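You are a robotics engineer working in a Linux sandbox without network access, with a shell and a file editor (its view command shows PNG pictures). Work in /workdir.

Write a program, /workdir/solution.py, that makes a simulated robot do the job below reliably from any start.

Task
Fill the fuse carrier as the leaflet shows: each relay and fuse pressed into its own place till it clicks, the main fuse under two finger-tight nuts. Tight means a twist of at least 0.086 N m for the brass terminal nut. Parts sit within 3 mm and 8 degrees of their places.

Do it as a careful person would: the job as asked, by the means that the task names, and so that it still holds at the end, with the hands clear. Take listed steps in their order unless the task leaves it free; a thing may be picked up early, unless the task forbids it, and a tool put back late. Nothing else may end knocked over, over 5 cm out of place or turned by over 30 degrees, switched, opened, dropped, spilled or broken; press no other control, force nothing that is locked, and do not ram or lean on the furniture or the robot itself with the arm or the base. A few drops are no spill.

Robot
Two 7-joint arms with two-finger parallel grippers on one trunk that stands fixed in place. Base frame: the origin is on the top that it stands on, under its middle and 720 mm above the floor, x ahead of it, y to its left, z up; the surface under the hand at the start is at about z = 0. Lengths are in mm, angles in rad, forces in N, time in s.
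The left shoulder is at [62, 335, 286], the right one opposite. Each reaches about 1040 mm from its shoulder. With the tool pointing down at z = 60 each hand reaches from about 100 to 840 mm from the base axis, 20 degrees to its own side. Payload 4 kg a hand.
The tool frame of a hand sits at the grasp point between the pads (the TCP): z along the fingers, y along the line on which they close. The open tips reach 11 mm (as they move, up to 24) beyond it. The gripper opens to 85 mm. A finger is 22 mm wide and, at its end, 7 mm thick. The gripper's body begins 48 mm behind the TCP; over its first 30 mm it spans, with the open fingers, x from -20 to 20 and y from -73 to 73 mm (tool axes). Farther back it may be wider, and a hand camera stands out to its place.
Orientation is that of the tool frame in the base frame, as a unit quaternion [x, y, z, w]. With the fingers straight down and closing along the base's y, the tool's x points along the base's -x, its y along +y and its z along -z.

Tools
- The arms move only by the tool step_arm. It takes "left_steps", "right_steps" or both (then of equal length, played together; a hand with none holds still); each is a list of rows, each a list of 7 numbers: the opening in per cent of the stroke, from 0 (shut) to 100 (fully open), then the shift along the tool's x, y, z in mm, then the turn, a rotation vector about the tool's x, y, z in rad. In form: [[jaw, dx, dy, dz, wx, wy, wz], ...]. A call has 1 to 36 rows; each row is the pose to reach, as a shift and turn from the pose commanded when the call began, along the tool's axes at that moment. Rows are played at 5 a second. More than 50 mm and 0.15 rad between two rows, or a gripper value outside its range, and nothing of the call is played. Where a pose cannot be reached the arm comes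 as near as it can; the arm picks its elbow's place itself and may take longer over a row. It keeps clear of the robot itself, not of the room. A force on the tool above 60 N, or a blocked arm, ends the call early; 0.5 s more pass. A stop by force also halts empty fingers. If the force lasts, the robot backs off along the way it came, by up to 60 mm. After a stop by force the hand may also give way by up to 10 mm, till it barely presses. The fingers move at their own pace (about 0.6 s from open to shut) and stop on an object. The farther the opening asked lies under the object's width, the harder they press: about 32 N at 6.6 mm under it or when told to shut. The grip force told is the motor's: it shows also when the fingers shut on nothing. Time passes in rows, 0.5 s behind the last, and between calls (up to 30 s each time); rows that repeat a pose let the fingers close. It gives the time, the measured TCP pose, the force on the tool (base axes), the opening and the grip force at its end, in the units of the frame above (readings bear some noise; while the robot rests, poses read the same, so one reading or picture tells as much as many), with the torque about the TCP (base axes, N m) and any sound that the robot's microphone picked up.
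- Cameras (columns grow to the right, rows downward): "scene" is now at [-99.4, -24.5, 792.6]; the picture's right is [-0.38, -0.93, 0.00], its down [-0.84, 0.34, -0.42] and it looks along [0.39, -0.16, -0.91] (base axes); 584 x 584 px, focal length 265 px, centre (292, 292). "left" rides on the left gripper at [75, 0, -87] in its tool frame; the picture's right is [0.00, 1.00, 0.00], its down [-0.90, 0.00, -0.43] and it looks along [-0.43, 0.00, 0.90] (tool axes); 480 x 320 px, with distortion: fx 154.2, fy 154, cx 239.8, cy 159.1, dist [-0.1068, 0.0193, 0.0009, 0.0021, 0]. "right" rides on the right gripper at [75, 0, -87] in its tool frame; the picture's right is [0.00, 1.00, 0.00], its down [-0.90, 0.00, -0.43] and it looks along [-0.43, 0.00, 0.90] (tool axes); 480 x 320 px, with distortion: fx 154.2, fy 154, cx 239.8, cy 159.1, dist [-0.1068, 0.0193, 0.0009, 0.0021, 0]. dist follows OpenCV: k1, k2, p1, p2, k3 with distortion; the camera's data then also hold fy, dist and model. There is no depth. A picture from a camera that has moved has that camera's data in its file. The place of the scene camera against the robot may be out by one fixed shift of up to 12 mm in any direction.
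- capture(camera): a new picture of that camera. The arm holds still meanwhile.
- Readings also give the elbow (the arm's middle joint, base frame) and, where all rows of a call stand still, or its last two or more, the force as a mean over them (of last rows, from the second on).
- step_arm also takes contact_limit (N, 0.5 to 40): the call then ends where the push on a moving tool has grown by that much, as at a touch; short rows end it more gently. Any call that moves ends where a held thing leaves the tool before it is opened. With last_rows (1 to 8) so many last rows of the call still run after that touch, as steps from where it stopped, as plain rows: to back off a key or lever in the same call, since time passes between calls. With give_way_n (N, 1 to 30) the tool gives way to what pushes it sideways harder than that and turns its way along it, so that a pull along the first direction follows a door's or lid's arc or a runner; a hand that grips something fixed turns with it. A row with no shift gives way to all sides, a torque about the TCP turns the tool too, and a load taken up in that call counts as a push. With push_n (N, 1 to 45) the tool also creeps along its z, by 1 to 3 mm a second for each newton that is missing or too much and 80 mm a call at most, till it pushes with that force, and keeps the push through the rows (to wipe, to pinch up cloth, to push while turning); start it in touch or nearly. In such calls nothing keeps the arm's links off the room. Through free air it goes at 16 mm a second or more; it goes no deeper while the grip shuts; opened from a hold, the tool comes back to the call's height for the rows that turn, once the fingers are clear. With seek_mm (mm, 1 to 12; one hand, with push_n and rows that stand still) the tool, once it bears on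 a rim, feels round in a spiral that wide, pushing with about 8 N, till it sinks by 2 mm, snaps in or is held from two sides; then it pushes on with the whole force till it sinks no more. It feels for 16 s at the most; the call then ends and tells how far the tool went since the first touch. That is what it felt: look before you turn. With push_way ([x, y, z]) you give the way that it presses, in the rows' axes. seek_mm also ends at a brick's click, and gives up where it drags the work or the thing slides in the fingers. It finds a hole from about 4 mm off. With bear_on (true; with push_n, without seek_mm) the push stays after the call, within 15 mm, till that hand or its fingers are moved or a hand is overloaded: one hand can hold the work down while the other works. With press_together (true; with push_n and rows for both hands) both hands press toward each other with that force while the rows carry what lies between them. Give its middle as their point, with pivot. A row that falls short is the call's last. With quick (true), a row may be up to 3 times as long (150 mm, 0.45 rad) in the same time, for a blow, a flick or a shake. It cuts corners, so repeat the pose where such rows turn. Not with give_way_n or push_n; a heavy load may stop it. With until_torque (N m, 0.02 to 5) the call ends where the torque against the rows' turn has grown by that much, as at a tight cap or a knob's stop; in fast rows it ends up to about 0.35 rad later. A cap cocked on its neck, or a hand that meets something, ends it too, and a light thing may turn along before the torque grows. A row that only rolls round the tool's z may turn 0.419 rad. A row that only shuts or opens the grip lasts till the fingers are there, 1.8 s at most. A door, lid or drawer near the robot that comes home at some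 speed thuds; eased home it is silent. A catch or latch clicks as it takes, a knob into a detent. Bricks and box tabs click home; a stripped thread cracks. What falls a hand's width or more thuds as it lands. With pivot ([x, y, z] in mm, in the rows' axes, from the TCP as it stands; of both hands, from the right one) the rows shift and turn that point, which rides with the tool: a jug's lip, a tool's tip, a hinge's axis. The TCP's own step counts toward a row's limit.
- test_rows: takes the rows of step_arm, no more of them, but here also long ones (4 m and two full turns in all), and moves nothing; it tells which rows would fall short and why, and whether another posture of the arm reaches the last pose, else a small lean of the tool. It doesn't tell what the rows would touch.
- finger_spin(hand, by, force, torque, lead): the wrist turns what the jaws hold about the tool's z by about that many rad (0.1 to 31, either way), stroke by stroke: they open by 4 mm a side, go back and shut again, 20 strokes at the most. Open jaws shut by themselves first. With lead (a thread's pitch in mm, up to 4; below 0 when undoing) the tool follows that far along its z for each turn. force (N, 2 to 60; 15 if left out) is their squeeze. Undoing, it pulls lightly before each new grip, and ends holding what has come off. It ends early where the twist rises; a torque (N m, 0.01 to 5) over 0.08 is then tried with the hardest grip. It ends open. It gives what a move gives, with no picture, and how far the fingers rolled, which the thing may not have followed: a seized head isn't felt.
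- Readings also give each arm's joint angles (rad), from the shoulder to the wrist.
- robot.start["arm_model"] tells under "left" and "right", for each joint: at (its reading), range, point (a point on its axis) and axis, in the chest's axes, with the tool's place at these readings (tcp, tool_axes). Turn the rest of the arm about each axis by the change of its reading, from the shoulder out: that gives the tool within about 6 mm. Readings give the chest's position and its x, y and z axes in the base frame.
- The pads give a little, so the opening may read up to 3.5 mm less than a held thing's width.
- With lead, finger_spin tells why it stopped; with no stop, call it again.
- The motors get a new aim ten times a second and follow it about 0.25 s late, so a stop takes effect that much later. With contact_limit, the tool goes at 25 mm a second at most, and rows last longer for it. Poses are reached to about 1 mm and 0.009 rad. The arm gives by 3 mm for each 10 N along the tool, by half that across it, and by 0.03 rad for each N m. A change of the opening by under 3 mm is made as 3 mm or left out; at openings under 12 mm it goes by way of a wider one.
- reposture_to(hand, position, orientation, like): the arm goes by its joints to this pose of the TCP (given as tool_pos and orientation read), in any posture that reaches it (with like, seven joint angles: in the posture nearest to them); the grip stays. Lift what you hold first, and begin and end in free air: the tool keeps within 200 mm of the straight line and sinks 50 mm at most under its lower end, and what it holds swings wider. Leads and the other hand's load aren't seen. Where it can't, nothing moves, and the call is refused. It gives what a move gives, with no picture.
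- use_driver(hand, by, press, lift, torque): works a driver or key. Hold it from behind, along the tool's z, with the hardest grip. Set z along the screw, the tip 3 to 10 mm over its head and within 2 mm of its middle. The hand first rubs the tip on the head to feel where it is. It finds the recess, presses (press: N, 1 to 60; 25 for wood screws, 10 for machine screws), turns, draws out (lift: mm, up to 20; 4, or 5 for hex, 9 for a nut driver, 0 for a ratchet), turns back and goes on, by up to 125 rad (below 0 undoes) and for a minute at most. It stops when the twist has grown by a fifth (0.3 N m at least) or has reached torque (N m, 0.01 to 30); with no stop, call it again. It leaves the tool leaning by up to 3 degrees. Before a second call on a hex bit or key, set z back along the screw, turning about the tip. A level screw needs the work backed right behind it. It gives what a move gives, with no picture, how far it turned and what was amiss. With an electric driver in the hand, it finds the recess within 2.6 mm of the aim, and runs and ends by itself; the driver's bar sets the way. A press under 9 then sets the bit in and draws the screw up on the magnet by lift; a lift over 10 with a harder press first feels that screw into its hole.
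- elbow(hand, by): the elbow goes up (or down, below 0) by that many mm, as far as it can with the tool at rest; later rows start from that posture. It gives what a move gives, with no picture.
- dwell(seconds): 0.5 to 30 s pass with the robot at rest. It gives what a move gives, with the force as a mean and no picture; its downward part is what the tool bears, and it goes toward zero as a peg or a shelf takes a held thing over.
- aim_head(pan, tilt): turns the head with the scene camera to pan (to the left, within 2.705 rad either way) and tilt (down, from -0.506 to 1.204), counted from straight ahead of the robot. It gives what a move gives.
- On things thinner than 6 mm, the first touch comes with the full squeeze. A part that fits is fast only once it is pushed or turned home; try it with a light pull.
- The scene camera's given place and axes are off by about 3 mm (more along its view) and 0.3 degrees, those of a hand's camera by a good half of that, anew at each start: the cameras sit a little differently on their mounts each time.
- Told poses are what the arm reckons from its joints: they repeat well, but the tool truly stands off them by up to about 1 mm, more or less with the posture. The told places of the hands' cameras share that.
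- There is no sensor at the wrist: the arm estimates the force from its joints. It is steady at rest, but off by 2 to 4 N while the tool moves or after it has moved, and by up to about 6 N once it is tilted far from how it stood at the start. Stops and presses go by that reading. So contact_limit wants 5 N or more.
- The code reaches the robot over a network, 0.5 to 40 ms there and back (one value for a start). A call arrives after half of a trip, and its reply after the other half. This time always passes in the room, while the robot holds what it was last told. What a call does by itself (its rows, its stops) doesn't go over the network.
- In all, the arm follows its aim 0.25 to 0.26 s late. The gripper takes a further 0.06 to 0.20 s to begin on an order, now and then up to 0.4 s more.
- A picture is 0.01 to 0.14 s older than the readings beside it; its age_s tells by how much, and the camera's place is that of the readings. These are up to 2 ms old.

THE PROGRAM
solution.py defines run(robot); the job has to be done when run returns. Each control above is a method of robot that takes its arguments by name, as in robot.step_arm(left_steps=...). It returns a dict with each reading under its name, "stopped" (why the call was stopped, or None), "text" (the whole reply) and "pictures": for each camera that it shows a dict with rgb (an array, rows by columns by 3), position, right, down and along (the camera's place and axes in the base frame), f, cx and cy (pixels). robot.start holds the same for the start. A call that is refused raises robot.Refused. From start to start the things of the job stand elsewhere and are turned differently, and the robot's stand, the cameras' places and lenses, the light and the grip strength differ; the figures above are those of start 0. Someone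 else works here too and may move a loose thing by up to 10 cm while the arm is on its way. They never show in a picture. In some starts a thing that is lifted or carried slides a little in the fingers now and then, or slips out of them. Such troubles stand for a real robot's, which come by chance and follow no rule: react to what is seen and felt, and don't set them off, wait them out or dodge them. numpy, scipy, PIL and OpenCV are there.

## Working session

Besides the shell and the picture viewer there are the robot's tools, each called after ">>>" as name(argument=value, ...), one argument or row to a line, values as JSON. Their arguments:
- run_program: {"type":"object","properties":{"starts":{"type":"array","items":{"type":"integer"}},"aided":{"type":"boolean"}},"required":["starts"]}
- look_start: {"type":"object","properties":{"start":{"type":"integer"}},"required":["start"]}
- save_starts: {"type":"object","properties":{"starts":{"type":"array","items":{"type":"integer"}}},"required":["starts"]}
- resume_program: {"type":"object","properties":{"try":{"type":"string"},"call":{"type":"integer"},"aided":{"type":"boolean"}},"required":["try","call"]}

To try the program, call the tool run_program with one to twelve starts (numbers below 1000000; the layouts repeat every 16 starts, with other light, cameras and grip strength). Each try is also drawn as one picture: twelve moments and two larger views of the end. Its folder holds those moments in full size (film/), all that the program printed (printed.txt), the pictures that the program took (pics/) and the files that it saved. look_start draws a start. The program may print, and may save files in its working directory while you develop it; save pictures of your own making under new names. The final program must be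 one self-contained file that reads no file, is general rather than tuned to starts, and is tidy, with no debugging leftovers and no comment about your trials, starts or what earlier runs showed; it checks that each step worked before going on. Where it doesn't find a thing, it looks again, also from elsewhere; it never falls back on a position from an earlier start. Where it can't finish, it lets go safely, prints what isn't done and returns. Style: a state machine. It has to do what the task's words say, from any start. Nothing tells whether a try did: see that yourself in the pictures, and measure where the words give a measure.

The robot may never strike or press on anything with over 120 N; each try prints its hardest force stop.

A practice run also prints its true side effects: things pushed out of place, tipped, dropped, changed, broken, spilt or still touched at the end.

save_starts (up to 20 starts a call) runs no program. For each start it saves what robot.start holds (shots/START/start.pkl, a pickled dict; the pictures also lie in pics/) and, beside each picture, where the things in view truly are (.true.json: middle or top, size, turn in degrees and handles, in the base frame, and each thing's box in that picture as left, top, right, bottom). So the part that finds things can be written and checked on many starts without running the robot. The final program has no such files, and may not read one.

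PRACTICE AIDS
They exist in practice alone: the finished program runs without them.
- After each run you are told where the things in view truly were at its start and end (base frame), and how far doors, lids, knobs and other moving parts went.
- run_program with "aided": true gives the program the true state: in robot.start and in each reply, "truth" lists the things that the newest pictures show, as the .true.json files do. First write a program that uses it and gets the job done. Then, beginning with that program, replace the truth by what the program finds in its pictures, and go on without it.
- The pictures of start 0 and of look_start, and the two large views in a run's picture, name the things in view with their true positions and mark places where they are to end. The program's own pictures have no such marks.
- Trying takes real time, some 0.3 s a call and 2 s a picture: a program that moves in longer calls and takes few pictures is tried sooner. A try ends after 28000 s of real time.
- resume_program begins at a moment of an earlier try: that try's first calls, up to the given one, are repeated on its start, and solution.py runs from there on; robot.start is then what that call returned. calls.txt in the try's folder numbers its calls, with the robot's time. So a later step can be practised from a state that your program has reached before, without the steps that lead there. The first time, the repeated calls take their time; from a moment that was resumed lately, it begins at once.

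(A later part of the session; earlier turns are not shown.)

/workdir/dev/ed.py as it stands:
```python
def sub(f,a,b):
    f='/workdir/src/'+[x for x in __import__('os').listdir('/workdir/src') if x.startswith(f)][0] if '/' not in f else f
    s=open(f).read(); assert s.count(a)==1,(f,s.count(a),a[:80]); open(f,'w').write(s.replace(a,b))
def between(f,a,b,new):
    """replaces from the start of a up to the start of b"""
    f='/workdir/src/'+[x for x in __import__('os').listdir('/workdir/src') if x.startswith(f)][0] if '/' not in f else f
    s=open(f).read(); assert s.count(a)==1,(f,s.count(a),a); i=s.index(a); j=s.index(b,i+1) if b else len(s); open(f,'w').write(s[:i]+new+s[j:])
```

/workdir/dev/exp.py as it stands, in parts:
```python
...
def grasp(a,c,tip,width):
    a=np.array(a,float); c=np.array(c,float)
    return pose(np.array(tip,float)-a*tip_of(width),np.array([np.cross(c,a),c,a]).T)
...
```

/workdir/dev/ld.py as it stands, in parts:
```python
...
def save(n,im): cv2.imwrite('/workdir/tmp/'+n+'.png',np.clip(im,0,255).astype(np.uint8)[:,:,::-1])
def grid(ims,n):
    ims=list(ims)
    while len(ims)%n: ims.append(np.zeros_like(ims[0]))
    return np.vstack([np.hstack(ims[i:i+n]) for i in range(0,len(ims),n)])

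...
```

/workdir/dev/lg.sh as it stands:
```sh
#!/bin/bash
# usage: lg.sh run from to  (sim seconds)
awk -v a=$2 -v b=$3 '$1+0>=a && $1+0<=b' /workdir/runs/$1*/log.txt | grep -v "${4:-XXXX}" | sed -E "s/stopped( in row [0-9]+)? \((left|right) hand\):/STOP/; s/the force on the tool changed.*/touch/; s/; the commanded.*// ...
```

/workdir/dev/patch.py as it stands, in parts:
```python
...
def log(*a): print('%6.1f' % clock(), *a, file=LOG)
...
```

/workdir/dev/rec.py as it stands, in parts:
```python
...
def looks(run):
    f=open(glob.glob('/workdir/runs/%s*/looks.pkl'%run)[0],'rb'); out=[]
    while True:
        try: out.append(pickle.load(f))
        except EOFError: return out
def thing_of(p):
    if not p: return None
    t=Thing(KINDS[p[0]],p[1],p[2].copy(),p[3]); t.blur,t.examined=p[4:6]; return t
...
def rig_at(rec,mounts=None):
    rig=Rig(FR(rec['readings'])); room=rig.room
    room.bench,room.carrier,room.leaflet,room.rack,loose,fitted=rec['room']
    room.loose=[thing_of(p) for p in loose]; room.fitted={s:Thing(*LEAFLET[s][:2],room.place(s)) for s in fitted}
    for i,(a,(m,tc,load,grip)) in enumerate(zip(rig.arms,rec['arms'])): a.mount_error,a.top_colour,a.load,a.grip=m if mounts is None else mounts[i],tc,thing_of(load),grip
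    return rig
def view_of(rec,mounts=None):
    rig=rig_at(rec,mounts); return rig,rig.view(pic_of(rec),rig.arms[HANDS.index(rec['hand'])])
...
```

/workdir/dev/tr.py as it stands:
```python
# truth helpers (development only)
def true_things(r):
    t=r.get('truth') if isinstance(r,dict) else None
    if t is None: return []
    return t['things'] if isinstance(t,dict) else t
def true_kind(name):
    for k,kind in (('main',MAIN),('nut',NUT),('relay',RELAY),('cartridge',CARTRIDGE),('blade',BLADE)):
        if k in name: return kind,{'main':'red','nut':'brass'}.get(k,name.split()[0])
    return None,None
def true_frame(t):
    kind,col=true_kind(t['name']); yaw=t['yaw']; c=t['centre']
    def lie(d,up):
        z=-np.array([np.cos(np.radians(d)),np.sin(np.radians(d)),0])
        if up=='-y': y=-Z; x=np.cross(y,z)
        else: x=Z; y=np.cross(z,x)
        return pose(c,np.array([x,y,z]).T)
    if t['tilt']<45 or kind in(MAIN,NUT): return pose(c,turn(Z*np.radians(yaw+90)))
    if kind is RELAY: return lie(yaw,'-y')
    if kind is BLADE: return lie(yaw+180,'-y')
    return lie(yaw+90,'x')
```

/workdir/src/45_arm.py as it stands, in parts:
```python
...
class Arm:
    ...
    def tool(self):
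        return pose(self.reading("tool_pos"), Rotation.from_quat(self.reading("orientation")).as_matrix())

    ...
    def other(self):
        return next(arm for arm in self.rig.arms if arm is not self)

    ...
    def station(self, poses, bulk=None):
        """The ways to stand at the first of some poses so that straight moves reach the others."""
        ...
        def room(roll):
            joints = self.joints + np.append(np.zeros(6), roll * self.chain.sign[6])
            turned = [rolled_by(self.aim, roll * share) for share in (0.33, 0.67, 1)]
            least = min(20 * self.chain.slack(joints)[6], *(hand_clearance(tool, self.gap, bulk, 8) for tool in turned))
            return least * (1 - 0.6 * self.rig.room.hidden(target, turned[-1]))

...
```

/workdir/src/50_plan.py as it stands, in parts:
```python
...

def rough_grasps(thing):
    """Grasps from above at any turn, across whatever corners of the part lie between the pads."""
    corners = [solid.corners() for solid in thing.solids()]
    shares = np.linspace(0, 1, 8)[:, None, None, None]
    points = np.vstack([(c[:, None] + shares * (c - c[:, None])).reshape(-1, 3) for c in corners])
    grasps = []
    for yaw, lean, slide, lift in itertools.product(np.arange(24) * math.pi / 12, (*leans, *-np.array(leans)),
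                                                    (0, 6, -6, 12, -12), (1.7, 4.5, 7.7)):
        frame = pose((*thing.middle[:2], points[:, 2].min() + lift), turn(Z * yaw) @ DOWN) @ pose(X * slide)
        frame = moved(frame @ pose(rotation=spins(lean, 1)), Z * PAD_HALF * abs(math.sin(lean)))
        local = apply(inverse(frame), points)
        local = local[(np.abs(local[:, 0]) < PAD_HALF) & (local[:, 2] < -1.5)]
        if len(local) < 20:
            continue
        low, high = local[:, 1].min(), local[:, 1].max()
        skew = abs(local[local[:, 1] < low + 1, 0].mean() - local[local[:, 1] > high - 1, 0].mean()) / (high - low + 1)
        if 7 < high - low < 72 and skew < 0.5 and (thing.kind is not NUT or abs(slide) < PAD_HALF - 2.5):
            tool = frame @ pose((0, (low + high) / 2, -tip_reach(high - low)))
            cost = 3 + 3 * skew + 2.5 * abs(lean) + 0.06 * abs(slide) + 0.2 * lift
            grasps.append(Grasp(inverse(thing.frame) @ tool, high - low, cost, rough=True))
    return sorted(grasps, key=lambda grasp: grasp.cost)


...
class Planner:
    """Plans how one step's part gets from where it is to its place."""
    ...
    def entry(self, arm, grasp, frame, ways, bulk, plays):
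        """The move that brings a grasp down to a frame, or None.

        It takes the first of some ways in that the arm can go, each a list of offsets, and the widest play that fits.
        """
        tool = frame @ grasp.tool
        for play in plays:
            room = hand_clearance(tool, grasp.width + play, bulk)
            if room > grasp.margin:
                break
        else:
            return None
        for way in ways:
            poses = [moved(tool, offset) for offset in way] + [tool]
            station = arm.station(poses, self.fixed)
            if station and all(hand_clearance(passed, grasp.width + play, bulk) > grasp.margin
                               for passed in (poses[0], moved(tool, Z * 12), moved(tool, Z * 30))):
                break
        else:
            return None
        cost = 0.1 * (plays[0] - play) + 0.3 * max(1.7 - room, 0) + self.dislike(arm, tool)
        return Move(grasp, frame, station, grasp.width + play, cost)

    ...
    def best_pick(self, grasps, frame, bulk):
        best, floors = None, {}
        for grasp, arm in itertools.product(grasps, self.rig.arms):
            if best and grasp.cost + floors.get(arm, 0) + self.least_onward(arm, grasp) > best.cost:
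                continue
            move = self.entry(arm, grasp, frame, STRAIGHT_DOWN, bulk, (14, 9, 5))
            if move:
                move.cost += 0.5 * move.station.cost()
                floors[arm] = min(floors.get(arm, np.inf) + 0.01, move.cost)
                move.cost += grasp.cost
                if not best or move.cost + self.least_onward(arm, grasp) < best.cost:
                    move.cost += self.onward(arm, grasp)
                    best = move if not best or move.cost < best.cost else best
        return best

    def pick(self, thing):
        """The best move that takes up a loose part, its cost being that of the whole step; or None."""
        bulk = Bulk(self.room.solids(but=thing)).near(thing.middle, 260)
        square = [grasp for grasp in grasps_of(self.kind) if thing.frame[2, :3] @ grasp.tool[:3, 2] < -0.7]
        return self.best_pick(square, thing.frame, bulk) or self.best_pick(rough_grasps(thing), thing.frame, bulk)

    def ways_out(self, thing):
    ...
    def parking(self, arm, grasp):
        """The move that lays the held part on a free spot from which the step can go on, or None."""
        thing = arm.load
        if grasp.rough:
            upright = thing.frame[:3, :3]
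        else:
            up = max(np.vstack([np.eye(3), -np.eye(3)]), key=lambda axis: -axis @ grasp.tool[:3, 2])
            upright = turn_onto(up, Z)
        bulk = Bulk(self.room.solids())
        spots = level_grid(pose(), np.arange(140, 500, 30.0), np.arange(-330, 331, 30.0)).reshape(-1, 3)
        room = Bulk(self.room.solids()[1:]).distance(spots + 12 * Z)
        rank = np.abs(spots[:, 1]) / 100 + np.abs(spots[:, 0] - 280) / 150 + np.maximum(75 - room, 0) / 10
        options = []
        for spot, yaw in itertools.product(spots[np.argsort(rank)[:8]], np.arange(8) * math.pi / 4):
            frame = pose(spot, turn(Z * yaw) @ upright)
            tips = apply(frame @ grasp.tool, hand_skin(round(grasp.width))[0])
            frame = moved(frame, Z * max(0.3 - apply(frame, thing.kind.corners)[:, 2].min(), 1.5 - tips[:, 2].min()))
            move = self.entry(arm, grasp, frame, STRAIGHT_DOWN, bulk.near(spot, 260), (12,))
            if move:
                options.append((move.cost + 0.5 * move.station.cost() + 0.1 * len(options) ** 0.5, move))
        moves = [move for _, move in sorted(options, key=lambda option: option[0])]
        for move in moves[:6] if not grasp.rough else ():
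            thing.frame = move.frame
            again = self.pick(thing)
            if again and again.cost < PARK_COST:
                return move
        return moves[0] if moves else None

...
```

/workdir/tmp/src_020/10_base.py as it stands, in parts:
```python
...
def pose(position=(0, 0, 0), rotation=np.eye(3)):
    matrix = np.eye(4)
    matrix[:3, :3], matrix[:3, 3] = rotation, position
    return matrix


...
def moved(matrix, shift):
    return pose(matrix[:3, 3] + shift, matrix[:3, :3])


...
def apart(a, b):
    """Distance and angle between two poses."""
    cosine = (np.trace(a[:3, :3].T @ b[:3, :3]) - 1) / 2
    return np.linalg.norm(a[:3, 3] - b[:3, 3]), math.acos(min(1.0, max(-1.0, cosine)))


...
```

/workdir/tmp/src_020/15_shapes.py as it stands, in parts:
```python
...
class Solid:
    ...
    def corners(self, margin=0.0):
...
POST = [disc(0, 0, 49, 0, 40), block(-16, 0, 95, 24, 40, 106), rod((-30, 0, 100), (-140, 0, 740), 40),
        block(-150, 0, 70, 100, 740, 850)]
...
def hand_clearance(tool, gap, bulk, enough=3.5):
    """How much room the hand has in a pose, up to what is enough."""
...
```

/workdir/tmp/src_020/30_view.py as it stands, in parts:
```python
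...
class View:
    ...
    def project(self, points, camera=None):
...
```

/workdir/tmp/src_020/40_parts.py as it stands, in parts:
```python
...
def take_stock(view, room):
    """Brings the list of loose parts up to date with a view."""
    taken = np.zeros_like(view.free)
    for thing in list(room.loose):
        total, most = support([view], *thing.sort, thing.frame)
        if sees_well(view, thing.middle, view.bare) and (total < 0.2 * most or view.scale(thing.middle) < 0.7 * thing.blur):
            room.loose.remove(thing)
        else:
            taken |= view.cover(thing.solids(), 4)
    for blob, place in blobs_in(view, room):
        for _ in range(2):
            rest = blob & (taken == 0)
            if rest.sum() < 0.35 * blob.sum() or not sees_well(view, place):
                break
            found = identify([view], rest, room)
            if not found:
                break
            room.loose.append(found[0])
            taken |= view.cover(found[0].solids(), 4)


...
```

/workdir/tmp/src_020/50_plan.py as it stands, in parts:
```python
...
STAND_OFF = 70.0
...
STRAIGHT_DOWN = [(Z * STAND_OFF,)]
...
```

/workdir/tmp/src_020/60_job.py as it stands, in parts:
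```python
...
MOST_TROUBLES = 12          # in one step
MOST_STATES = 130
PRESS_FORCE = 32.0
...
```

```bash
cd /workdir && W=210 dev/lg.sh 020_start43 1235 1465 | grep -v " R [lr] \|STATE find\|STATE recover" | cut -c1-190 | head -90;  W=210 dev/lg.sh 020_start43 2195 2300 | grep -v " R [lr] \|STATE find\|STATE recover" | cut -c1-190 | head -60
```

```text
1236.2 #648 s r 3 [300.8 253.5 151.1] gap 39.6 F [-1.2 0.7 -2. ] j7 2.61
1237.6 #649 s r 4 [313.8 191.1 181.6] gap 39.6 F [1.5 1.2 -1.8] j7 2.46
1237.6 #650 look 89 left
1237.6 #651 look 90 right
1237.6 grip moved [0.1 0. -0. ] turned [-0. 0.1 0. ] red blade fuse m1.04 at [298.2 277. 146.3] z[0.37, 0.22, 0.9] | err [0.2 0. 0.3] yaw -84.0 tilt 26 x[0.92, 0.02, -0.39]
1237.6 STATE carry step 12 left cpu 66
1237.6 grasp w 9.0 tip [3.8 0. 13.5] z [-0.1, 0.0, -0.99] y [0.0, -1.0, -0.0] False
1237.6 STATE line_up step 12 left cpu 66
1237.6 grasp w 8.8 tip [3.8 0. 13.5] z [-0.1, 0.0, -0.99] y [0.0, -1.0, -0.0] False
1249.0 #655 s l 3 [143.5 11.2 169.5] gap 8.8 F [0.8 -0.3 2. ] j7 -1.52
1249.0 #656 look 91 left
1249.0 grip moved [0. 0. 0.] turned [-0. -0. -0.] red blade fuse m1.04 at [137.1 11.2 131.7] z[0.0, -0.0, 1.0] | err [0.1 0.2 0.7] yaw -90.0 tilt 0 x[1.0, 0.0, -0.0]
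1249.0 carrier [10] [172.9 -23.8 42.1] yaw 0.01 mount [0. 0. 0.] [0. 0. 0.] []
1250.5 #657 s l 4 [143.8 10.9 101.4] gap 8.8 F [-0.1 0.3 2.1] j7 -1.63
1251.7 #658 s l 3 [143.9 11.7 102.5] gap 8.8 F [-0.3 0.1 1.8] j7 -1.62
1252.8 #659 s l 3 [144.7 10.6 102.2] gap 8.8 F [0.3 0.1 1.3] j7 -1.62
1252.8 STATE press_home step 12 left cpu 67
1255.0 #660 s l 12 cl6 [145.5 9.8 92. ] gap 0.0 F [0.8 1.1 1.7] j7 -1.64 STOP the held thing left the tool
1255.0 TROUBLE the red blade fuse has left the fingers
1256.2 #661 s l 2 [145.6 9.7 92.1] gap 8.0 F [1.3 1. 1.3] j7 -1.64
1257.1 #662 s l 2 [144.1 11.6 106.4] gap 8.0 F [0.4 1. 1.4] j7 -1.62
1258.5 #663 s l 4 [143. 12. 169.7] gap 8.0 F [2.8 0.2 1.7] j7 -1.50
1258.5 STATE inspect step 12 cpu 67
1264.8 #665 s r 3 [103.9 -462.2 98.4] gap 85.2 F [0.8 1.6 -1.1] j7 2.78
1264.8 #666 look 92 right
1267.2 #667 s r 9 [103.8 -462.4 97.8] gap 85.2 F [2.4 0. -1.8] j7 2.23
1267.2 #668 look 93 right
1267.2 examine orange blade fuse [102.7 -458.3 4.5] -> orange blade fuse m1.06 at [103. -457.5 4.5] z[-0.34, 0.94, 0.0] | err [-1. 0.5 -0.5] yaw 110.0 tilt 90
1273.0 #670 s l 3 [95.6 -29.9 205.6] gap 84.8 F [0.8 -0.9 1.2] j7 -2.45
1273.0 #671 look 94 left
1273.0 + new red blade fuse m0.79 at [141. 6.1 46.5] z[-0.1, 1.0, 0.0] | err [2. -4.9 -5.5] yaw -90.0 tilt 6 WRONG
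1273.0 STATE inspect step 12 cpu 69
1279.8 #673 s l 3 [152.2 0.7 136. ] gap 84.8 F [-2.1 -0.6 2.6] j7 -1.41
1279.8 #674 look 95 left
1282.3 #675 s l 9 [152.1 1.1 136. ] gap 84.8 F [0.8 -0.8 1.8] j7 -0.86
1282.3 #676 look 96 left
1282.3 examine red blade fuse [141. 6.1 46.5] -> red blade fuse m0.91 at [142.1 9.2 59.1] z[0.0, 0.0, 1.0] | err [3.1 -1.8 7.1] yaw -90.0 tilt 6 WRONG
1282.3 STATE pick step 12 cpu 72
1289.7 #677 s r 2 [103.7 -462.4 97.7] gap 23.1 F [2.4 0.1 -1.9] j7 2.23
1302.0 #682 s r 13 cl8 [135.6 8.9 97.5] gap 23.1 F [1.3 0.6 -1.9] j7 2.37
1303.4 #683 s r 3 [135.6 9. 97.5] gap 0.0 F [-0.1 0.6 -2.4] j7 2.38
1304.7 #684 s r 2 [135.6 9. 97.5] gap 22.8 F [-0.1 0.7 -2.4] j7 2.38
1304.7 TROUBLE the fingers shut at 0 mm, not at 9
1306.1 #685 s r 4 [136.3 9.1 167.2] gap 22.8 F [1.2 -0.1 -2.7] j7 2.24
1306.1 STATE inspect step 12 cpu 77
1309.6 #687 s r 3 [180.9 -34.1 144.9] gap 85.2 F [-0.6 0.4 -1.5] j7 2.06
1309.6 #688 look 97 right
1312.1 #689 s r 9 [180.7 -34.1 144.5] gap 85.2 F [-0.2 0. -1.6] j7 1.46
1312.1 #690 look 98 right
1312.1 examine red blade fuse [142.1 9.2 59.1] -> red blade fuse m0.49 at [136.9 12.2 60.9] z[0.17, 0.05, 0.98] | err [-2.1 1.2 8.9] yaw -90.0 tilt 6 WRONG
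1312.1 STATE pick step 12 cpu 78
1320.6 #691 s r 2 [180.7 -34. 144.5] gap 22.8 F [-0.2 0. -1.5] j7 1.47
1332.0 #694 s r 13 cl8 [150.3 13.8 97.4] gap 22.8 F [-0.8 2. -1.6] j7 -0.44
1333.4 #695 s r 3 [150.3 13.8 97.4] gap 0.0 F [-0.9 2.1 -1.6] j7 -0.44
1334.5 #696 s r 2 [150.3 13.8 97.3] gap 22.8 F [-0.8 2.1 -1.5] j7 -0.44
1334.5 TROUBLE the fingers shut at 0 mm, not at 9
1335.8 #697 s r 4 [150. 13.6 167.7] gap 22.8 F [0.5 1.3 -3.2] j7 -0.59
1335.8 STATE inspect step 12 cpu 84
1341.2 #700 s l 3 [136.2 32.2 150.4] gap 84.8 F [0.9 -0.4 1.4] j7 -0.49
1341.2 #701 look 99 left
1343.6 #702 s l 9 [135.7 32.3 150.3] gap 84.8 F [1.1 -0.8 1.9] j7 0.02
1343.6 #703 look 100 left
1343.6 examine red blade fuse [136.9 12.2 60.9] -> red blade fuse m0.96 at [139. 10.4 59.1] z[0.0, 0.0, 1.0] | err [0. -0.6 7.1] yaw -90.0 tilt 6 WRONG
1343.6 STATE pick step 12 cpu 85
1349.5 #704 s r 2 [363.2 -191.5 258.4] gap 22.8 F [-0.9 1.5 -1.9] j7 -0.56
1357.8 #707 s r 13 cl8 [132.4 10.6 97.3] gap 22.8 F [0.8 0.6 -1.8] j7 -0.93
1359.2 #708 s r 3 [132.3 10.5 97.3] gap 0.0 F [0.7 0.6 -1.8] j7 -0.93
1360.3 #709 s r 2 [132.3 10.5 97.2] gap 22.8 F [0.8 0.6 -1.9] j7 -0.93
1360.3 TROUBLE the fingers shut at 0 mm, not at 9
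1361.6 #710 s r 4 [132.7 10.6 167.3] gap 22.8 F [0.2 -0.7 -2.6] j7 -1.04
1361.6 STATE inspect step 12 cpu 90
1367.3 #714 s l 3 [169.1 59.5 144.8] gap 84.8 F [0.1 -0.2 0.7] j7 0.29
1367.3 #715 look 101 left
1369.7 #716 s l 9 [169.3 59.5 144.7] gap 84.8 F [0.8 -0.2 1.7] j7 0.77
1369.7 #717 look 102 left
1369.7 examine red blade fuse [139. 10.4 59.1] -> red blade fuse m0.91 at [138.8 12.7 59.1] z[0.0, 0.0, 1.0] | err [-0.2 1.7 7.1] yaw -90.0 tilt 6 WRONG
1369.7 STATE pick step 12 cpu 91
1369.7 STATE drag step 12 cpu 91
1372.7 #718 s l 2 [169.3 59.5 144.6] gap 0.0 F [0.4 0.3 0. ] j7 0.77
1378.5 #720 s l 17 cl6 [138.6 12.3 93.7] gap 0.0 F [0. -0.9 4.9] j7 0.93
1378.5 TROUBLE the finger tips dont meet the part
1379.7 #721 s l 2 [138.5 12.4 93.2] gap 8.0 F [0. 0.3 4.3] j7 0.93
1381.2 #722 s l 5 [138.3 12.8 170.8] gap 8.0 F [-0.8 -0.7 0.2] j7 1.11
1381.2 STATE inspect step 12 cpu 91
1387.5 #725 s r 3 [121.7 1.2 148.4] gap 85.2 F [-0.8 -0.6 -2.1] j7 -0.46
1387.5 #726 look 103 right
1390.0 #727 s r 9 [121.7 1.8 148.5] gap 85.2 F [0. 0.9 -1.5] j7 -1.05
1390.0 #728 look 104 right
1390.0 examine red blade fuse [138.8 12.7 59.1] -> red blade fuse m0.96 at [140. 11.4 59.1] z[0.0, 0.0, 1.0] | err [1. 0.4 7.1] yaw -90.0 tilt 4 WRONG
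1390.0 STATE pick step 12 cpu 92
2196.3 #1130 s r 3 [137.3 -76.9 76.3] gap 37.6 F [1.5 -0.2 -1.3] j7 -0.53
2197.3 #1131 s r 2 [136.7 -76.1 89.1] gap 37.6 F [1.3 -0.2 -2.5] j7 -0.46
2198.6 #1132 s r 4 [137.2 -76.9 151.9] gap 37.6 F [1. 1.2 -1. ] j7 -0.19
2198.6 STATE done green blade fuse for (-35, -57) step 16 cpu 177
2198.6 STATE next_step step 16 cpu 177
2198.6 STATE check_all step None cpu 177
2201.5 #1134 s r 3 [175.3 -13.9 145.5] gap 85.2 F [1.8 0. -2.8] j7 -0.10
2201.5 #1135 look 170 right
2201.5 STATE next_step step None cpu 177
2201.5 STATE inspect step 11 cpu 177
2219.3 #1142 s l 3 [279.2 -196.3 95.2] gap 85.2 F [2.1 -0.2 1.6] j7 0.64
2219.3 #1143 look 171 left
2221.8 #1144 s l 9 [278.8 -196.4 95.5] gap 85.2 F [1.8 -1.1 1.7] j7 1.28
2221.8 #1145 look 172 left
2221.8 examine yellow blade fuse [277.6 -197.7 4.5] -> yellow blade fuse m1.03 at [277.3 -197.5 4.5] z[-0.73, -0.69, 0.0] | err [-0.7 0.5 -0.5] yaw 43.0 tilt 90
2221.8 STATE pick step 11 cpu 180
2223.7 #1146 s l 2 [278.8 -196.4 95.5] gap 44.0 F [1.6 -1. 1.7] j7 1.28
2229.3 #1148 s l 13 cl8 [278.6 -196.2 28.4] gap 44.0 F [1.2 -0.8 1.7] j7 0.78
2230.9 #1149 s l 3 [278.7 -196.2 28.5] gap 28.7 F [1.1 -0.6 1.8] j7 0.78
2232.2 #1150 s l 4 cl12 [278.6 -195.9 43.7] gap 28.7 F [1.8 -1.7 -0.8] j7 0.79
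2233.6 #1151 s l 4 [278.9 -196.4 98.1] gap 28.7 F [1.4 -1.9 1.6] j7 0.82
2233.6 STATE carry step 11 left cpu 180
2233.6 grasp w 29.2 tip [-0. -0.2 -1.9] z [-0.0, 1.0, 0.0] y [1.0, 0.0, -0.0] False
2233.6 STATE hand_over step 11 left cpu 181
2238.0 #1153 s r 2 [-198.8 -136.3 262.5] gap 23.1 F [1.2 1.4 -3.3] j7 -0.07
2251.6 #1160 look 173 left
2251.6 #1161 look 174 right
2251.6 grip moved [-0. -0. -0.] turned [0. -0. 0.] yellow blade fuse m1.03 at [322.1 -191.5 192.7] z[0.28, -0.94, 0.19] | err [-0.9 0.5 -0.3] yaw 63.0 tilt 79 x[-0.95, -0.25, 0.17]
2255.6 #1162 s r 13 cl8 [339.1 -225.5 198.3] gap 23.1 F [-1.7 1.1 -2.7] j7 0.83
2257.1 #1163 s r 3 [339.1 -225.4 198.5] gap 8.8 F [-0.4 1.2 -1.3] j7 0.83
2258.4 #1164 s l 3 [324.1 -184.3 215.1] gap 39.6 F [-0.7 1.3 0.9] j7 0.16
2259.8 #1165 s l 4 [332.2 -167.5 283.6] gap 39.6 F [-0.4 -1.2 1.7] j7 0.18
2259.8 #1166 look 175 right
2259.8 #1167 look 176 left
2259.8 grip moved [-0. -0. 0.] turned [0. 0. 0.] yellow blade fuse m1.03 at [322.1 -191.5 192.6] z[0.28, -0.94, 0.18] | err [0.1 0.5 0.6] yaw 63.0 tilt 79 x[-0.95, -0.25, 0.17]
2259.8 STATE carry step 11 right cpu 182
2259.8 grasp w 9.0 tip [-4.2 0. 13.5] z [0.11, -0.0, -0.99] y [0.0, 1.0, -0.0] False
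2259.8 STATE line_up step 11 right cpu 182
2259.8 grasp w 8.8 tip [-4.2 0. 13.5] z [0.11, -0.0, -0.99] y [0.0, 1.0, -0.0] False
2270.5 #1172 s r 3 [130.8 34.3 169.1] gap 8.8 F [-0.7 -0.3 -2.8] j7 1.00
2270.5 #1173 look 177 right
2270.5 grip moved [-0. 0. 0.] turned [0. 0. 0.] yellow blade fuse m1.03 at [137.6 34.3 131.2] z[-0.0, -0.0, 1.0] | err [0.6 -0.7 0.2] yaw -90.0 tilt 0 x[1.0, -0.0, 0.0]
2270.5 carrier [1] [172.8 -23.6 42. ] yaw -0.05 mount [0. 0. 0.] [0. 0. 0.] []
2272.1 #1174 s r 4 [131.1 33.9 102. ] gap 8.8 F [1.1 0.1 -3. ] j7 0.86
2273.2 #1175 s r 3 [131.2 35. 101.9] gap 8.8 F [2.5 -1. -3.4] j7 0.86
2274.3 #1176 s r 3 [131.1 34.1 102. ] gap 8.8 F [2.7 -0.9 -2.7] j7 0.86
2274.3 STATE press_home step 11 right cpu 183
2275.9 #1177 s r 12 cl6 [130.6 34.3 95.8] gap 8.8 F [0.3 -1.6 -1.9] j7 0.84 STOP touch
2279.6 #1178 s r 10 push_n: 32.0, seek_mm: 4 [131.3 34.3 84.3] gap 8.8 F [1.6 0.5 0.4] j7 0.81 went: [0.3, 0.1, -8.2] heard: snap STOP it sank and bears again, or is held from two sides
2280.9 #1179 s r 3 [131.3 34.3 84.2] gap 18.0 F [0.9 0.5 -1.2] j7 0.81
2281.8 #1180 s r 2 [131.1 34.9 106.1] gap 18.0 F [0.5 0. -3.9] j7 0.87
2283.2 #1181 s r 4 [129.5 33.9 169.2] gap 18.0 F [2.2 -1.4 -2.9] j7 1.01
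2283.2 STATE done yellow blade fuse for (-35, 58) step 11 cpu 183
2283.2 STATE next_step step 11 cpu 183
2283.2 STATE check_all step None cpu 183
2287.1 #1183 s r 3 [218.8 -33.1 143. ] gap 84.8 F [0.4 1.4 -1.3] j7 1.28
2287.1 #1184 look 178 right
2287.1 STATE finish step None cpu 183
2290.1 STATE report step None cpu 183
2290.1 END cpu 183 rss 323
```

```bash
cd /workdir && W=210 dev/lg.sh 020_start43 1430 1465 | grep -v " R [lr] \|STATE find\|STATE recover\| look " | cut -c1-190 | head -20; echo ...; W=210 dev/lg.sh 020_start43 1630 1650 | grep -v " R [lr] \|STATE find\|STATE recover\| look " | cut -c1-190 | head -20; echo ...;  W=210 dev/lg.sh 020_start43 1794 1900 | grep -v " R [lr] \|STATE find\|STATE recover\| look " | cut -c1-190 | head -50
```

```text
1430.4 #745 s l 2 [146.6 9.6 97.1] gap 22.8 F [1.8 0. 2.2] j7 1.31
1430.4 TROUBLE the fingers shut at 0 mm, not at 9
1431.7 #746 s l 4 [146.4 9.7 167.5] gap 22.8 F [0.8 -0.4 2. ] j7 1.43
1431.7 STATE inspect step 12 cpu 104
1437.9 #749 s r 3 [123.3 20.6 148.5] gap 85.2 F [0.7 -1. -0.9] j7 -1.20
1440.3 #751 s r 9 [123.4 20.6 148.4] gap 85.2 F [1.6 -0.5 -0.8] j7 -1.75
1440.3 examine red blade fuse [140.1 9.8 59.1] -> red blade fuse m0.90 at [136.4 11.2 49.5] z[0.11, 0.93, 0.36] | err [-2.6 0.2 -2.5] yaw -90.0 tilt 4
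1440.3 STATE pick step 12 cpu 105
1444.2 #753 s r 2 [123.4 20.6 148.4] gap 43.5 F [1.5 -0.6 -0.8] j7 -1.75
1452.1 #756 s r 13 cl8 [140. 26. 71.2] gap 43.5 F [2.7 -0.7 -2.6] j7 -2.56
1453.7 #757 s r 3 [139.3 26.3 72.5] gap 30.4 F [0.5 -1.9 -0.4] j7 -2.57
1454.8 #758 s r 4 cl12 [140. 26.5 77.2] gap 30.4 F [4.3 -0.5 2.6] j7 -2.56 STOP touch
1461.8 #759 s r 32 push_n: 29.0 [139.7 26.3 153.4] gap 30.4 F [0.3 0.1 -2.6] j7 -2.56 heard: pop
1462.7 #760 s r 2 [139.4 26.5 141. ] gap 30.4 F [1.4 1.8 -2.1] j7 -2.55
1462.7 STATE carry step 12 right cpu 107
1462.7 grasp w 29.2 tip [0. -1. 4.1] z [0.0, 0.63, -0.78] y [-1.0, 0.0, -0.0] False
1462.7 STATE park step 12 right cpu 107
...
1630.1 #841 s l 3 [273.7 249.8 201.7] gap 8.8 F [1.5 0.3 2.3] j7 2.65
1631.5 #842 s r 3 [285.4 213.9 175.7] gap 39.6 F [-2.4 2.2 0. ] j7 -0.93
1632.8 #843 s r 4 [311.4 158.3 207.9] gap 39.6 F [-1.6 3. -2.2] j7 -0.98
1632.8 grip moved [0.1 0. -0. ] turned [-0. -0. 0.] orange blade fuse m1.04 at [277. 231.5 167.1] z[-0.23, 0.4, 0.89] | err [-1. 0.5 1.1] yaw -65.0 tilt 28 x[0.9, 0.44, 0.03]
1632.8 STATE carry step 13 left cpu 123
1632.8 grasp w 9.0 tip [3.7 -0. 14.3] z [-0.1, 0.0, -1.0] y [0.0, 1.0, 0.0] False
1632.8 STATE line_up step 13 left cpu 123
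1632.8 grasp w 8.8 tip [3.7 -0. 14.3] z [-0.1, 0.0, -1.0] y [0.0, 1.0, 0.0] False
1640.3 #848 s l 3 [143.7 -11.8 169.7] gap 8.8 F [0.3 0. 0.4] j7 2.15
1640.3 grip moved [-0. 0. 0.] turned [-0. -0. -0.] orange blade fuse m1.04 at [137.5 -11.9 131. ] z[0.0, 0.0, 1.0] | err [0.5 0.1 0. ] yaw -90.0 tilt 0 x[1.0, 0.0, -0.0]
1640.3 carrier [7] [172.8 -24. 42.1] yaw 0.01 mount [0. 0. 0.] [0. 0. 0.] []
1641.8 #850 s l 4 [143.6 -11.5 102.9] gap 8.8 F [-0.1 -0.5 0.8] j7 2.25
1643.0 #851 s l 3 [144.3 -13. 102.8] gap 8.8 F [-1.4 -0.5 0.5] j7 2.25
1644.1 #852 s l 3 [143.7 -11.6 102.8] gap 8.8 F [-0.3 -0.6 0.8] j7 2.25
1644.1 STATE press_home step 13 left cpu 123
1646.0 #853 s l 12 cl6 [144. -11.1 94.8] gap 8.8 F [0.4 0.2 1.8] j7 2.26 STOP touch
1648.5 #854 s l 10 push_n: 32.0 [146.1 -13.4 87.5] gap 0.0 F [2.5 5.8 32. ] j7 2.27
1648.5 TROUBLE the orange blade fuse has left the fingers
...
1794.0 #922 s r 2 [148.8 -12.1 97.5] gap 22.8 F [0. 0.2 -3.1] j7 1.13
1794.0 TROUBLE the fingers shut at 0 mm, not at 9
1795.3 #923 s r 4 [149.1 -12.8 167.2] gap 22.8 F [1.3 0.4 -2.4] j7 1.24
1795.3 STATE inspect step 13 cpu 146
1798.7 #925 s r 3 [187.7 36.3 136.5] gap 84.8 F [-0.5 1.1 -3.1] j7 1.24
1801.1 #927 s r 9 [187.7 36.4 136.8] gap 84.8 F [0.5 0.7 -1.5] j7 0.68
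1801.1 examine orange blade fuse [140.7 -12.4 59.7] -> orange blade fuse m0.75 at [138.4 -20.8 50.9] z[0.04, 0.89, 0.46] | err [-0.6 -8.8 2.9] yaw -90.0 tilt 4 WRONG
1801.1 STATE pick step 13 cpu 147
1805.0 #929 s l 2 [401.8 205.7 241.3] gap 42.8 F [0.5 0.3 1.7] j7 -1.14
1816.9 #932 s l 13 cl8 [139.2 -34.3 69.8] gap 42.8 F [-0.5 0.3 1.9] j7 0.04
1818.4 #933 s l 3 [139.2 -35.5 70.2] gap 28.7 F [0.1 -0.3 1.4] j7 0.05
1819.7 #934 s l 4 cl12 [139.2 -35.3 85. ] gap 28.7 F [1.4 0. 0.1] j7 0.05
1821.1 #935 s l 4 [139.1 -35. 139.8] gap 28.7 F [2.5 0.5 0.3] j7 0.06
1821.1 STATE carry step 13 left cpu 149
1821.1 grasp w 29.2 tip [0. -0.2 -1.8] z [-0.0, 0.99, 0.1] y [-1.0, -0.0, -0.0] False
1821.1 STATE hand_over step 13 left cpu 149
1831.1 #939 s r 2 [294.8 -530. 233.4] gap 22.8 F [0.7 -2.3 -1.9] j7 0.70
1838.8 grip moved [-0.4 -0. 2. ] turned [-0. -32.7 -0. ] orange blade fuse m0.75 at [222.4 159.9 85.3] z[0.06, -0.14, 0.99] | err [4.4 6.9 -1.7] yaw 57.0 tilt 27 WRONG x[-0.78, 0.61, 0.13]
1838.8 STATE carry step 13 left cpu 150
1838.8 grasp w 28.7 tip [0. -3.1 -0.9] z [-0.0, 0.89, -0.45] y [-1.0, -0.0, -0.0] False
1838.8 STATE park step 13 left cpu 150
1849.5 refused Rure_to reposture_to was refused: it found no way there; nothing moved
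1861.4 #951 s l 13 cl6 [266.7 203.2 40.8] gap 28.7 F [-0.9 -0.5 0.1] j7 -2.37 STOP touch
1863.0 #952 s l 3 [266.7 203.2 40.8] gap 40.8 F [-1. -0.5 0.3] j7 -2.37
1864.3 #953 s l 4 [267.6 203.4 100. ] gap 40.8 F [-1. 0.2 -0.5] j7 -2.44
1864.3 STATE inspect step 13 cpu 151
1878.7 #959 s r 3 [258.5 211.4 107.4] gap 84.8 F [0. -0.2 -2.7] j7 0.69
1881.2 #961 s r 9 [258.3 211. 107.4] gap 84.8 F [-0.4 0.1 -0.6] j7 0.08
1881.2 examine orange blade fuse [259.7 210.2 16.4] -> orange blade fuse m1.03 at [258.2 210. 4.5] z[0.75, -0.66, 0.0] | err [-0.8 0. -0.5] yaw -55.0 tilt 90
1881.2 STATE pick step 13 cpu 152
1883.0 #963 s r 2 [258.3 211. 107.1] gap 42.8 F [-0.4 0.1 -0.6] j7 0.08
1889.2 #965 s r 13 cl8 [256.6 211.3 25.3] gap 42.8 F [0.2 0.3 -0.9] j7 0.70
1890.7 #966 s r 3 [256.7 211.4 25.5] gap 29.2 F [0.1 0.3 -0.8] j7 0.70
1892.1 #967 s r 4 cl12 [256.8 211.5 40.8] gap 29.2 F [0.4 0.1 -3.5] j7 0.70
1893.4 #968 s r 4 [256.8 211. 95.9] gap 29.2 F [0.5 1.1 -1.4] j7 0.73
1893.4 STATE carry step 13 right cpu 152
1893.4 grasp w 29.2 tip [-0. 2.8 -2. ] z [0.0, 1.0, 0.0] y [-1.0, 0.0, 0.0] False
1893.4 STATE hand_over step 13 right cpu 152
1899.1 #970 s l 2 [288. 450.7 320.6] gap 22.8 F [1.6 -1.4 -0.1] j7 -2.36
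```

```bash
cd /workdir && cat > tmp/e.py <<'EOF'
exec(open('dev/ed.py').read())
sub('50','''def rough_grasps(thing):
    """Grasps from above at any turn, across whatever corners of the part lie between the pads."""''','''def rough_grasps(thing, leans):
    """Grasps at any turn and at some leans, across whatever corners of the part lie between the pads."""''')
sub('50','''np.arange(24) * math.pi / 12, (*leans, *-np.array(leans)),
                                                    (0, 6, -6, 12, -12), (1.7, 4.5, 7.7)):''','''np.arange(24) * math.pi / 12, leans, (0, 6, -6, 12, -12), (1.7, 4.5, 7.7)):''')
sub('50','''            if room > grasp.margin:
                break
        else:
            return None
        for way in ways:''','''            if room > grasp.margin:
                break
        else:
            return None
        if hand_clearance(tool, grasp.width, bulk) < grasp.margin:
            return None
        for way in ways:''')
sub('50','''            if station and all(hand_clearance(passed, grasp.width + play, bulk) > grasp.margin
                               for passed in (poses[0], moved(tool, Z * 12), moved(tool, Z * 30))):
                break''','''            passed = poses[0], between(*poses[:2], 0.57), between(*poses[-2:], 0.8)
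            if station and all(hand_clearance(one, grasp.width + play, bulk) > grasp.margin for one in passed):
                break''')
sub('50','''            move = self.entry(arm, grasp, frame, STRAIGHT_DOWN, bulk, (14, 9, 5))
''','''            ways = [(Z * STAND_OFF,), (-STAND_OFF * (frame @ grasp.tool)[:3, 2],)]
            move = self.entry(arm, grasp, frame, ways, bulk, (14, 9, 5))
''')
sub('50','''        return self.best_pick(square, thing.frame, bulk) or self.best_pick(rough_grasps(thing), thing.frame, bulk)
''','''        move = self.best_pick(square, thing.frame, bulk)
        for leans in ((0, 0.3, -0.3), (0.6, -0.6), (0.95, -0.95)):
            move = move or self.best_pick(rough_grasps(thing, leans), thing.frame, bulk)
        return move
''')
sub('50','frame, STRAIGHT_DOWN, bulk.near','frame, [(Z * STAND_OFF,)], bulk.near')
sub('40','''            if not found:
                break
            room.loose.append''','''            if not found or any(apart(found[0].frame, other.frame)[0] < 8 for other in room.loose):
                break
            room.loose.append''')
sub('60','MOST_STATES = 130','MOST_STATES = 200')
EOF
python3 tmp/e.py; cat dev/ld.py | head -30; cat > dev/z2.py <<'EOF'
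# pick plans for all "no room" / drag cases
exec(open('/workdir/dev/rec.py').read())
for f in sorted(glob.glob('/workdir/runs/01[89]*/log.txt')+glob.glob('/workdir/runs/020*/log.txt')):
    run=f.split('/')[3]; txt=open(f).read().split('\n'); seen=set(); L=None
    for i,l in enumerate(txt):
        if 'no room to take' in l or 'STATE drag' in l:
            L=L or looks(run+'/../'+run)
            n=int([x for x in txt[:i] if ' look ' in x][-1].split(' look ')[1].split()[0]); r=L[n]
            if r['step'] in seen: continue
            seen.add(r['step']); r=L[min(n+1,len(L)-1)]; rig=rig_at(r); th=thing_of(L[n]['thing']); th=min(rig.room.loose,key=lambda x:np.linalg.norm(x.middle-th.middle))
            P=Planner(rig,L[n]['step']); t0=time.time(); m=P.pick(th); dt=time.time()-t0
            print(run,n,th.name,th.middle,th.frame[:3,2].round(2).tolist(),m and (m.arm.hand,m.grasp.rough,'w%.0f'%m.grasp.width,m.tool[:3,2].round(2).tolist(),(m.station.poses[0]-m.tool)[:3,3].round().tolist(),round(m.cost,1)),'%.1fs'%dt)
EOF
sed -i "s#glob.glob('/workdir/runs/%s\*/looks.pkl'%run)\[0\]#(glob.glob('/workdir/runs/%s/looks.pkl'%run)+glob.glob('/workdir/runs/%s*/looks.pkl'%run))[0]#" dev/rec.py; sed -i "s#looks(run+'/../'+run)#looks(run)#" dev/z2.py; python3 dev/z2.py
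```

```text
import glob,pickle,time,json
def src(*pre): return ''.join(open(f).read() for f in sorted(glob.glob('/workdir/src/*.py')) if not pre or f.split('/')[-1][:2] in pre)
exec(compile(src(),'/workdir/tmp/all.py','exec')); open('/workdir/tmp/all.py','w').write(src())
np.set_printoptions(precision=1,suppress=True,linewidth=190)
def save(n,im): cv2.imwrite('/workdir/tmp/'+n+'.png',np.clip(im,0,255).astype(np.uint8)[:,:,::-1])
def grid(ims,n):
    ims=list(ims)
    while len(ims)%n: ims.append(np.zeros_like(ims[0]))
    return np.vstack([np.hstack(ims[i:i+n]) for i in range(0,len(ims),n)])

exec(open('/workdir/dev/tr.py').read())
def start_of(s): return pickle.load(open(f'/workdir/shots/{s}/start.pkl','rb'))
def truth_of(s,cam): return json.load(open(f'/workdir/shots/{s}/pics/000_{cam}.true.json'))['things']
class FR:
    def __init__(s,st): s.start=st
def rig_of(s):
    st=start_of(s); rig=Rig(FR(st)); v=rig.view(st['pictures']['scene']); room=rig.room
    room.bench=find_bench(v); room.carrier=find_carrier(v,room.bench)
    room.leaflet=find_leaflet(v,room); room.rack=find_rack([v],room.carrier); return rig,st
def tinted(v,room):
    v.expect(room); g=(greenness(v.rgb)>0.06)&(v.bare>0); v.tints=Tints(v,np.median(v.rgb[g],axis=0)); return v
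def outline(im,v,kind,frame,k=1,off=(0,0),col=(255,255,255)):
    for s in kind.solids:
        p=((v.project(apply(frame,s.corners()))+0.5-off)*k-0.5)*4
        cv2.polylines(im,[cv2.convexHull(p.round().astype(np.int32))],True,col,1,cv2.LINE_AA,2)
def crop(v,kind,frame,label='',n=60,k=4,gain=0.7):
    c=v.project(frame[:3,3]).round().astype(int)-n//2
    im=patch(v.rgb,c,np.array((n,n))); im=cv2.resize(255*(im/255)**gain,None,fx=k,fy=k,interpolation=cv2.INTER_CUBIC).clip(0,255).astype(np.uint8)
    outline(im,v,kind,frame,k,c); cv2.putText(im,label,(2,12),0,.42,(255,255,0),1,cv2.LINE_AA); return im
018_start28 88 yellow cartridge fuse [ 323.  -216.2    7.2] [0.09, -1.0, 0.01] None 10.8s
018_start36 129 yellow blade fuse [ 130.8 -429.     4.5] [0.95, 0.33, 0.0] ('left', True, 'w30', [-0.26, -0.15, -0.96], [18.0, 10.0, 67.0], np.float64(23.8)) 3.4s
018_start38 81 brass nut [52.8 18.6  7.3] [-0.15, -0.17, 0.97] None 3.8s
020_start43 102 red blade fuse [138.8  12.7  59.1] [0.0, 0.0, 1.0] ('right', False, 'w9', [-0.1, -0.0, -1.0], [0.0, 0.0, 70.0], np.float64(3.6)) 5.6s
020_start43 133 orange blade fuse [140.3  -9.9  59.7] [0.05, -0.1, 0.99] ('left', False, 'w9', [0.05, 0.09, -0.99], [0.0, 0.0, 70.0], np.float64(3.8)) 5.0s
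020_start50 125 orange blade fuse [ 372.1 -136.     4.5] [-0.44, 0.9, 0.0] None 6.5s
020_start54 10 grey relay [132.7  11.2  14. ] [0.99, -0.16, 0.0] ('left', False, 'w17', [-0.1, 0.02, -1.0], [0.0, 0.0, 70.0], np.float64(18.3)) 6.1s
020_start54 122 brass nut [74.8 74.   5.5] [0.0, 0.0, 1.0] ('right', False, 'w17', [0.0, -0.1, -1.0], [0.0, 0.0, 70.0], np.float64(4.4)) 2.8s
020_start54 236 orange blade fuse [ 270.2 -238.3    5.3] [-0.0, -1.0, -0.02] None 5.7s
```

```bash
cd /workdir && cat > dev/z3.py <<'EOF'
exec(open('/workdir/dev/rec.py').read())
L=looks('020_start54'); r=L[279]; rig=rig_at(r); th=min(rig.room.loose,key=lambda x:np.linalg.norm(x.middle-(70,21,5)))
for p in ((76,19),(70,21),(53,19),(60,0),(40,45),(20,56),(0,60)):
    th.frame=pose((*p,5.5)); P=Planner(rig,2); t0=time.time(); m=P.pick(th); dt=time.time()-t0
    print(p,m and (m.arm.hand,m.grasp.rough,'w%.0f'%m.grasp.width,m.tool[:3,2].round(2).tolist(),(m.station.poses[0]-m.tool)[:3,3].round().tolist(),round(m.cost,1)),'%.1fs'%dt, len(rough_grasps(th,(0.6,))),len(rough_grasps(th,(0.95,))))
EOF
python3 dev/z3.py; grep -h -i "nut" runs/0*_start{6,22,38,54}/*.txt 2>/dev/null | grep -v "STATE\|examine\|new\|gone\|grip\|room" | cut -c1-200 | head; ls runs/020_start54 shots | head -40 | tr '\n' ' '
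```

```text
(76, 19) ('left', True, 'w14', [-0.56, 0.0, -0.83], [40.0, 0.0, 58.0], np.float64(21.3)) 5.3s 144 132
(70, 21) ('left', True, 'w11', [-0.56, 0.0, -0.83], [40.0, 0.0, 58.0], np.float64(21.6)) 4.8s 144 132
(53, 19) None 3.0s 144 132
(60, 0) None 3.2s 144 132
(40, 45) ('right', True, 'w14', [-0.08, -0.29, -0.96], [0.0, 0.0, 70.0], np.float64(22.4)) 3.9s 144 132
(20, 56) ('right', True, 'w14', [-0.0, -0.3, -0.96], [0.0, 0.0, 70.0], np.float64(21.7)) 4.0s 144 132
(0, 60) ('right', True, 'w11', [0.28, -0.49, -0.83], [0.0, 0.0, 70.0], np.float64(22.8)) 4.6s 144 132
brass nut for (25, -108): the fingers shut at 0 mm, not at 13
brass nut for (25, -108): the right arm finds no free way
brass nut for (25, -108): the right arm didn't get there: stopped (right hand): the arm was blocked (hand on something outside); the commanded pose is now the measured one
brass nut for (25, -108): the right arm didn't get there: stopped (right hand): the force on the tool passed its limit at 62 N (the readings are from after the stop); the commanded pose is now the mea
Not done: brass nut for (25, -108)
Not done: brass nut for (25, -108)
runs/020_start54: calls.txt film film.png joints.txt log.txt looks.pkl pics printed.txt solution.py  shots: 0 1 10 11 12 13 14 15 2 3 4 5 6 7 8 9 
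```

```bash
cd /workdir && python3 - <<'EOF'
exec(open('/workdir/dev/rec.py').read())
L=looks('020_start54'); ims=[]
for n in (120,278,280,283):
    rig,v=view_of(L[n]); im=np.clip(255*(v.rgb/255)**0.7,0,255).astype(np.uint8); im=cv2.resize(im,None,fx=1.5,fy=1.5,interpolation=cv2.INTER_CUBIC)
    for s in POST[:2]:
        c=s.corners(); p=((v.project(c)+.5)*1.5-.5).round().astype(np.int32); k=len(c)//2
        cv2.polylines(im,[p[:k],p[k:]],True,(255,255,0),1)
    ims.append(im)
save('a',grid(ims,2))
EOF
```

```text
(no output)
```

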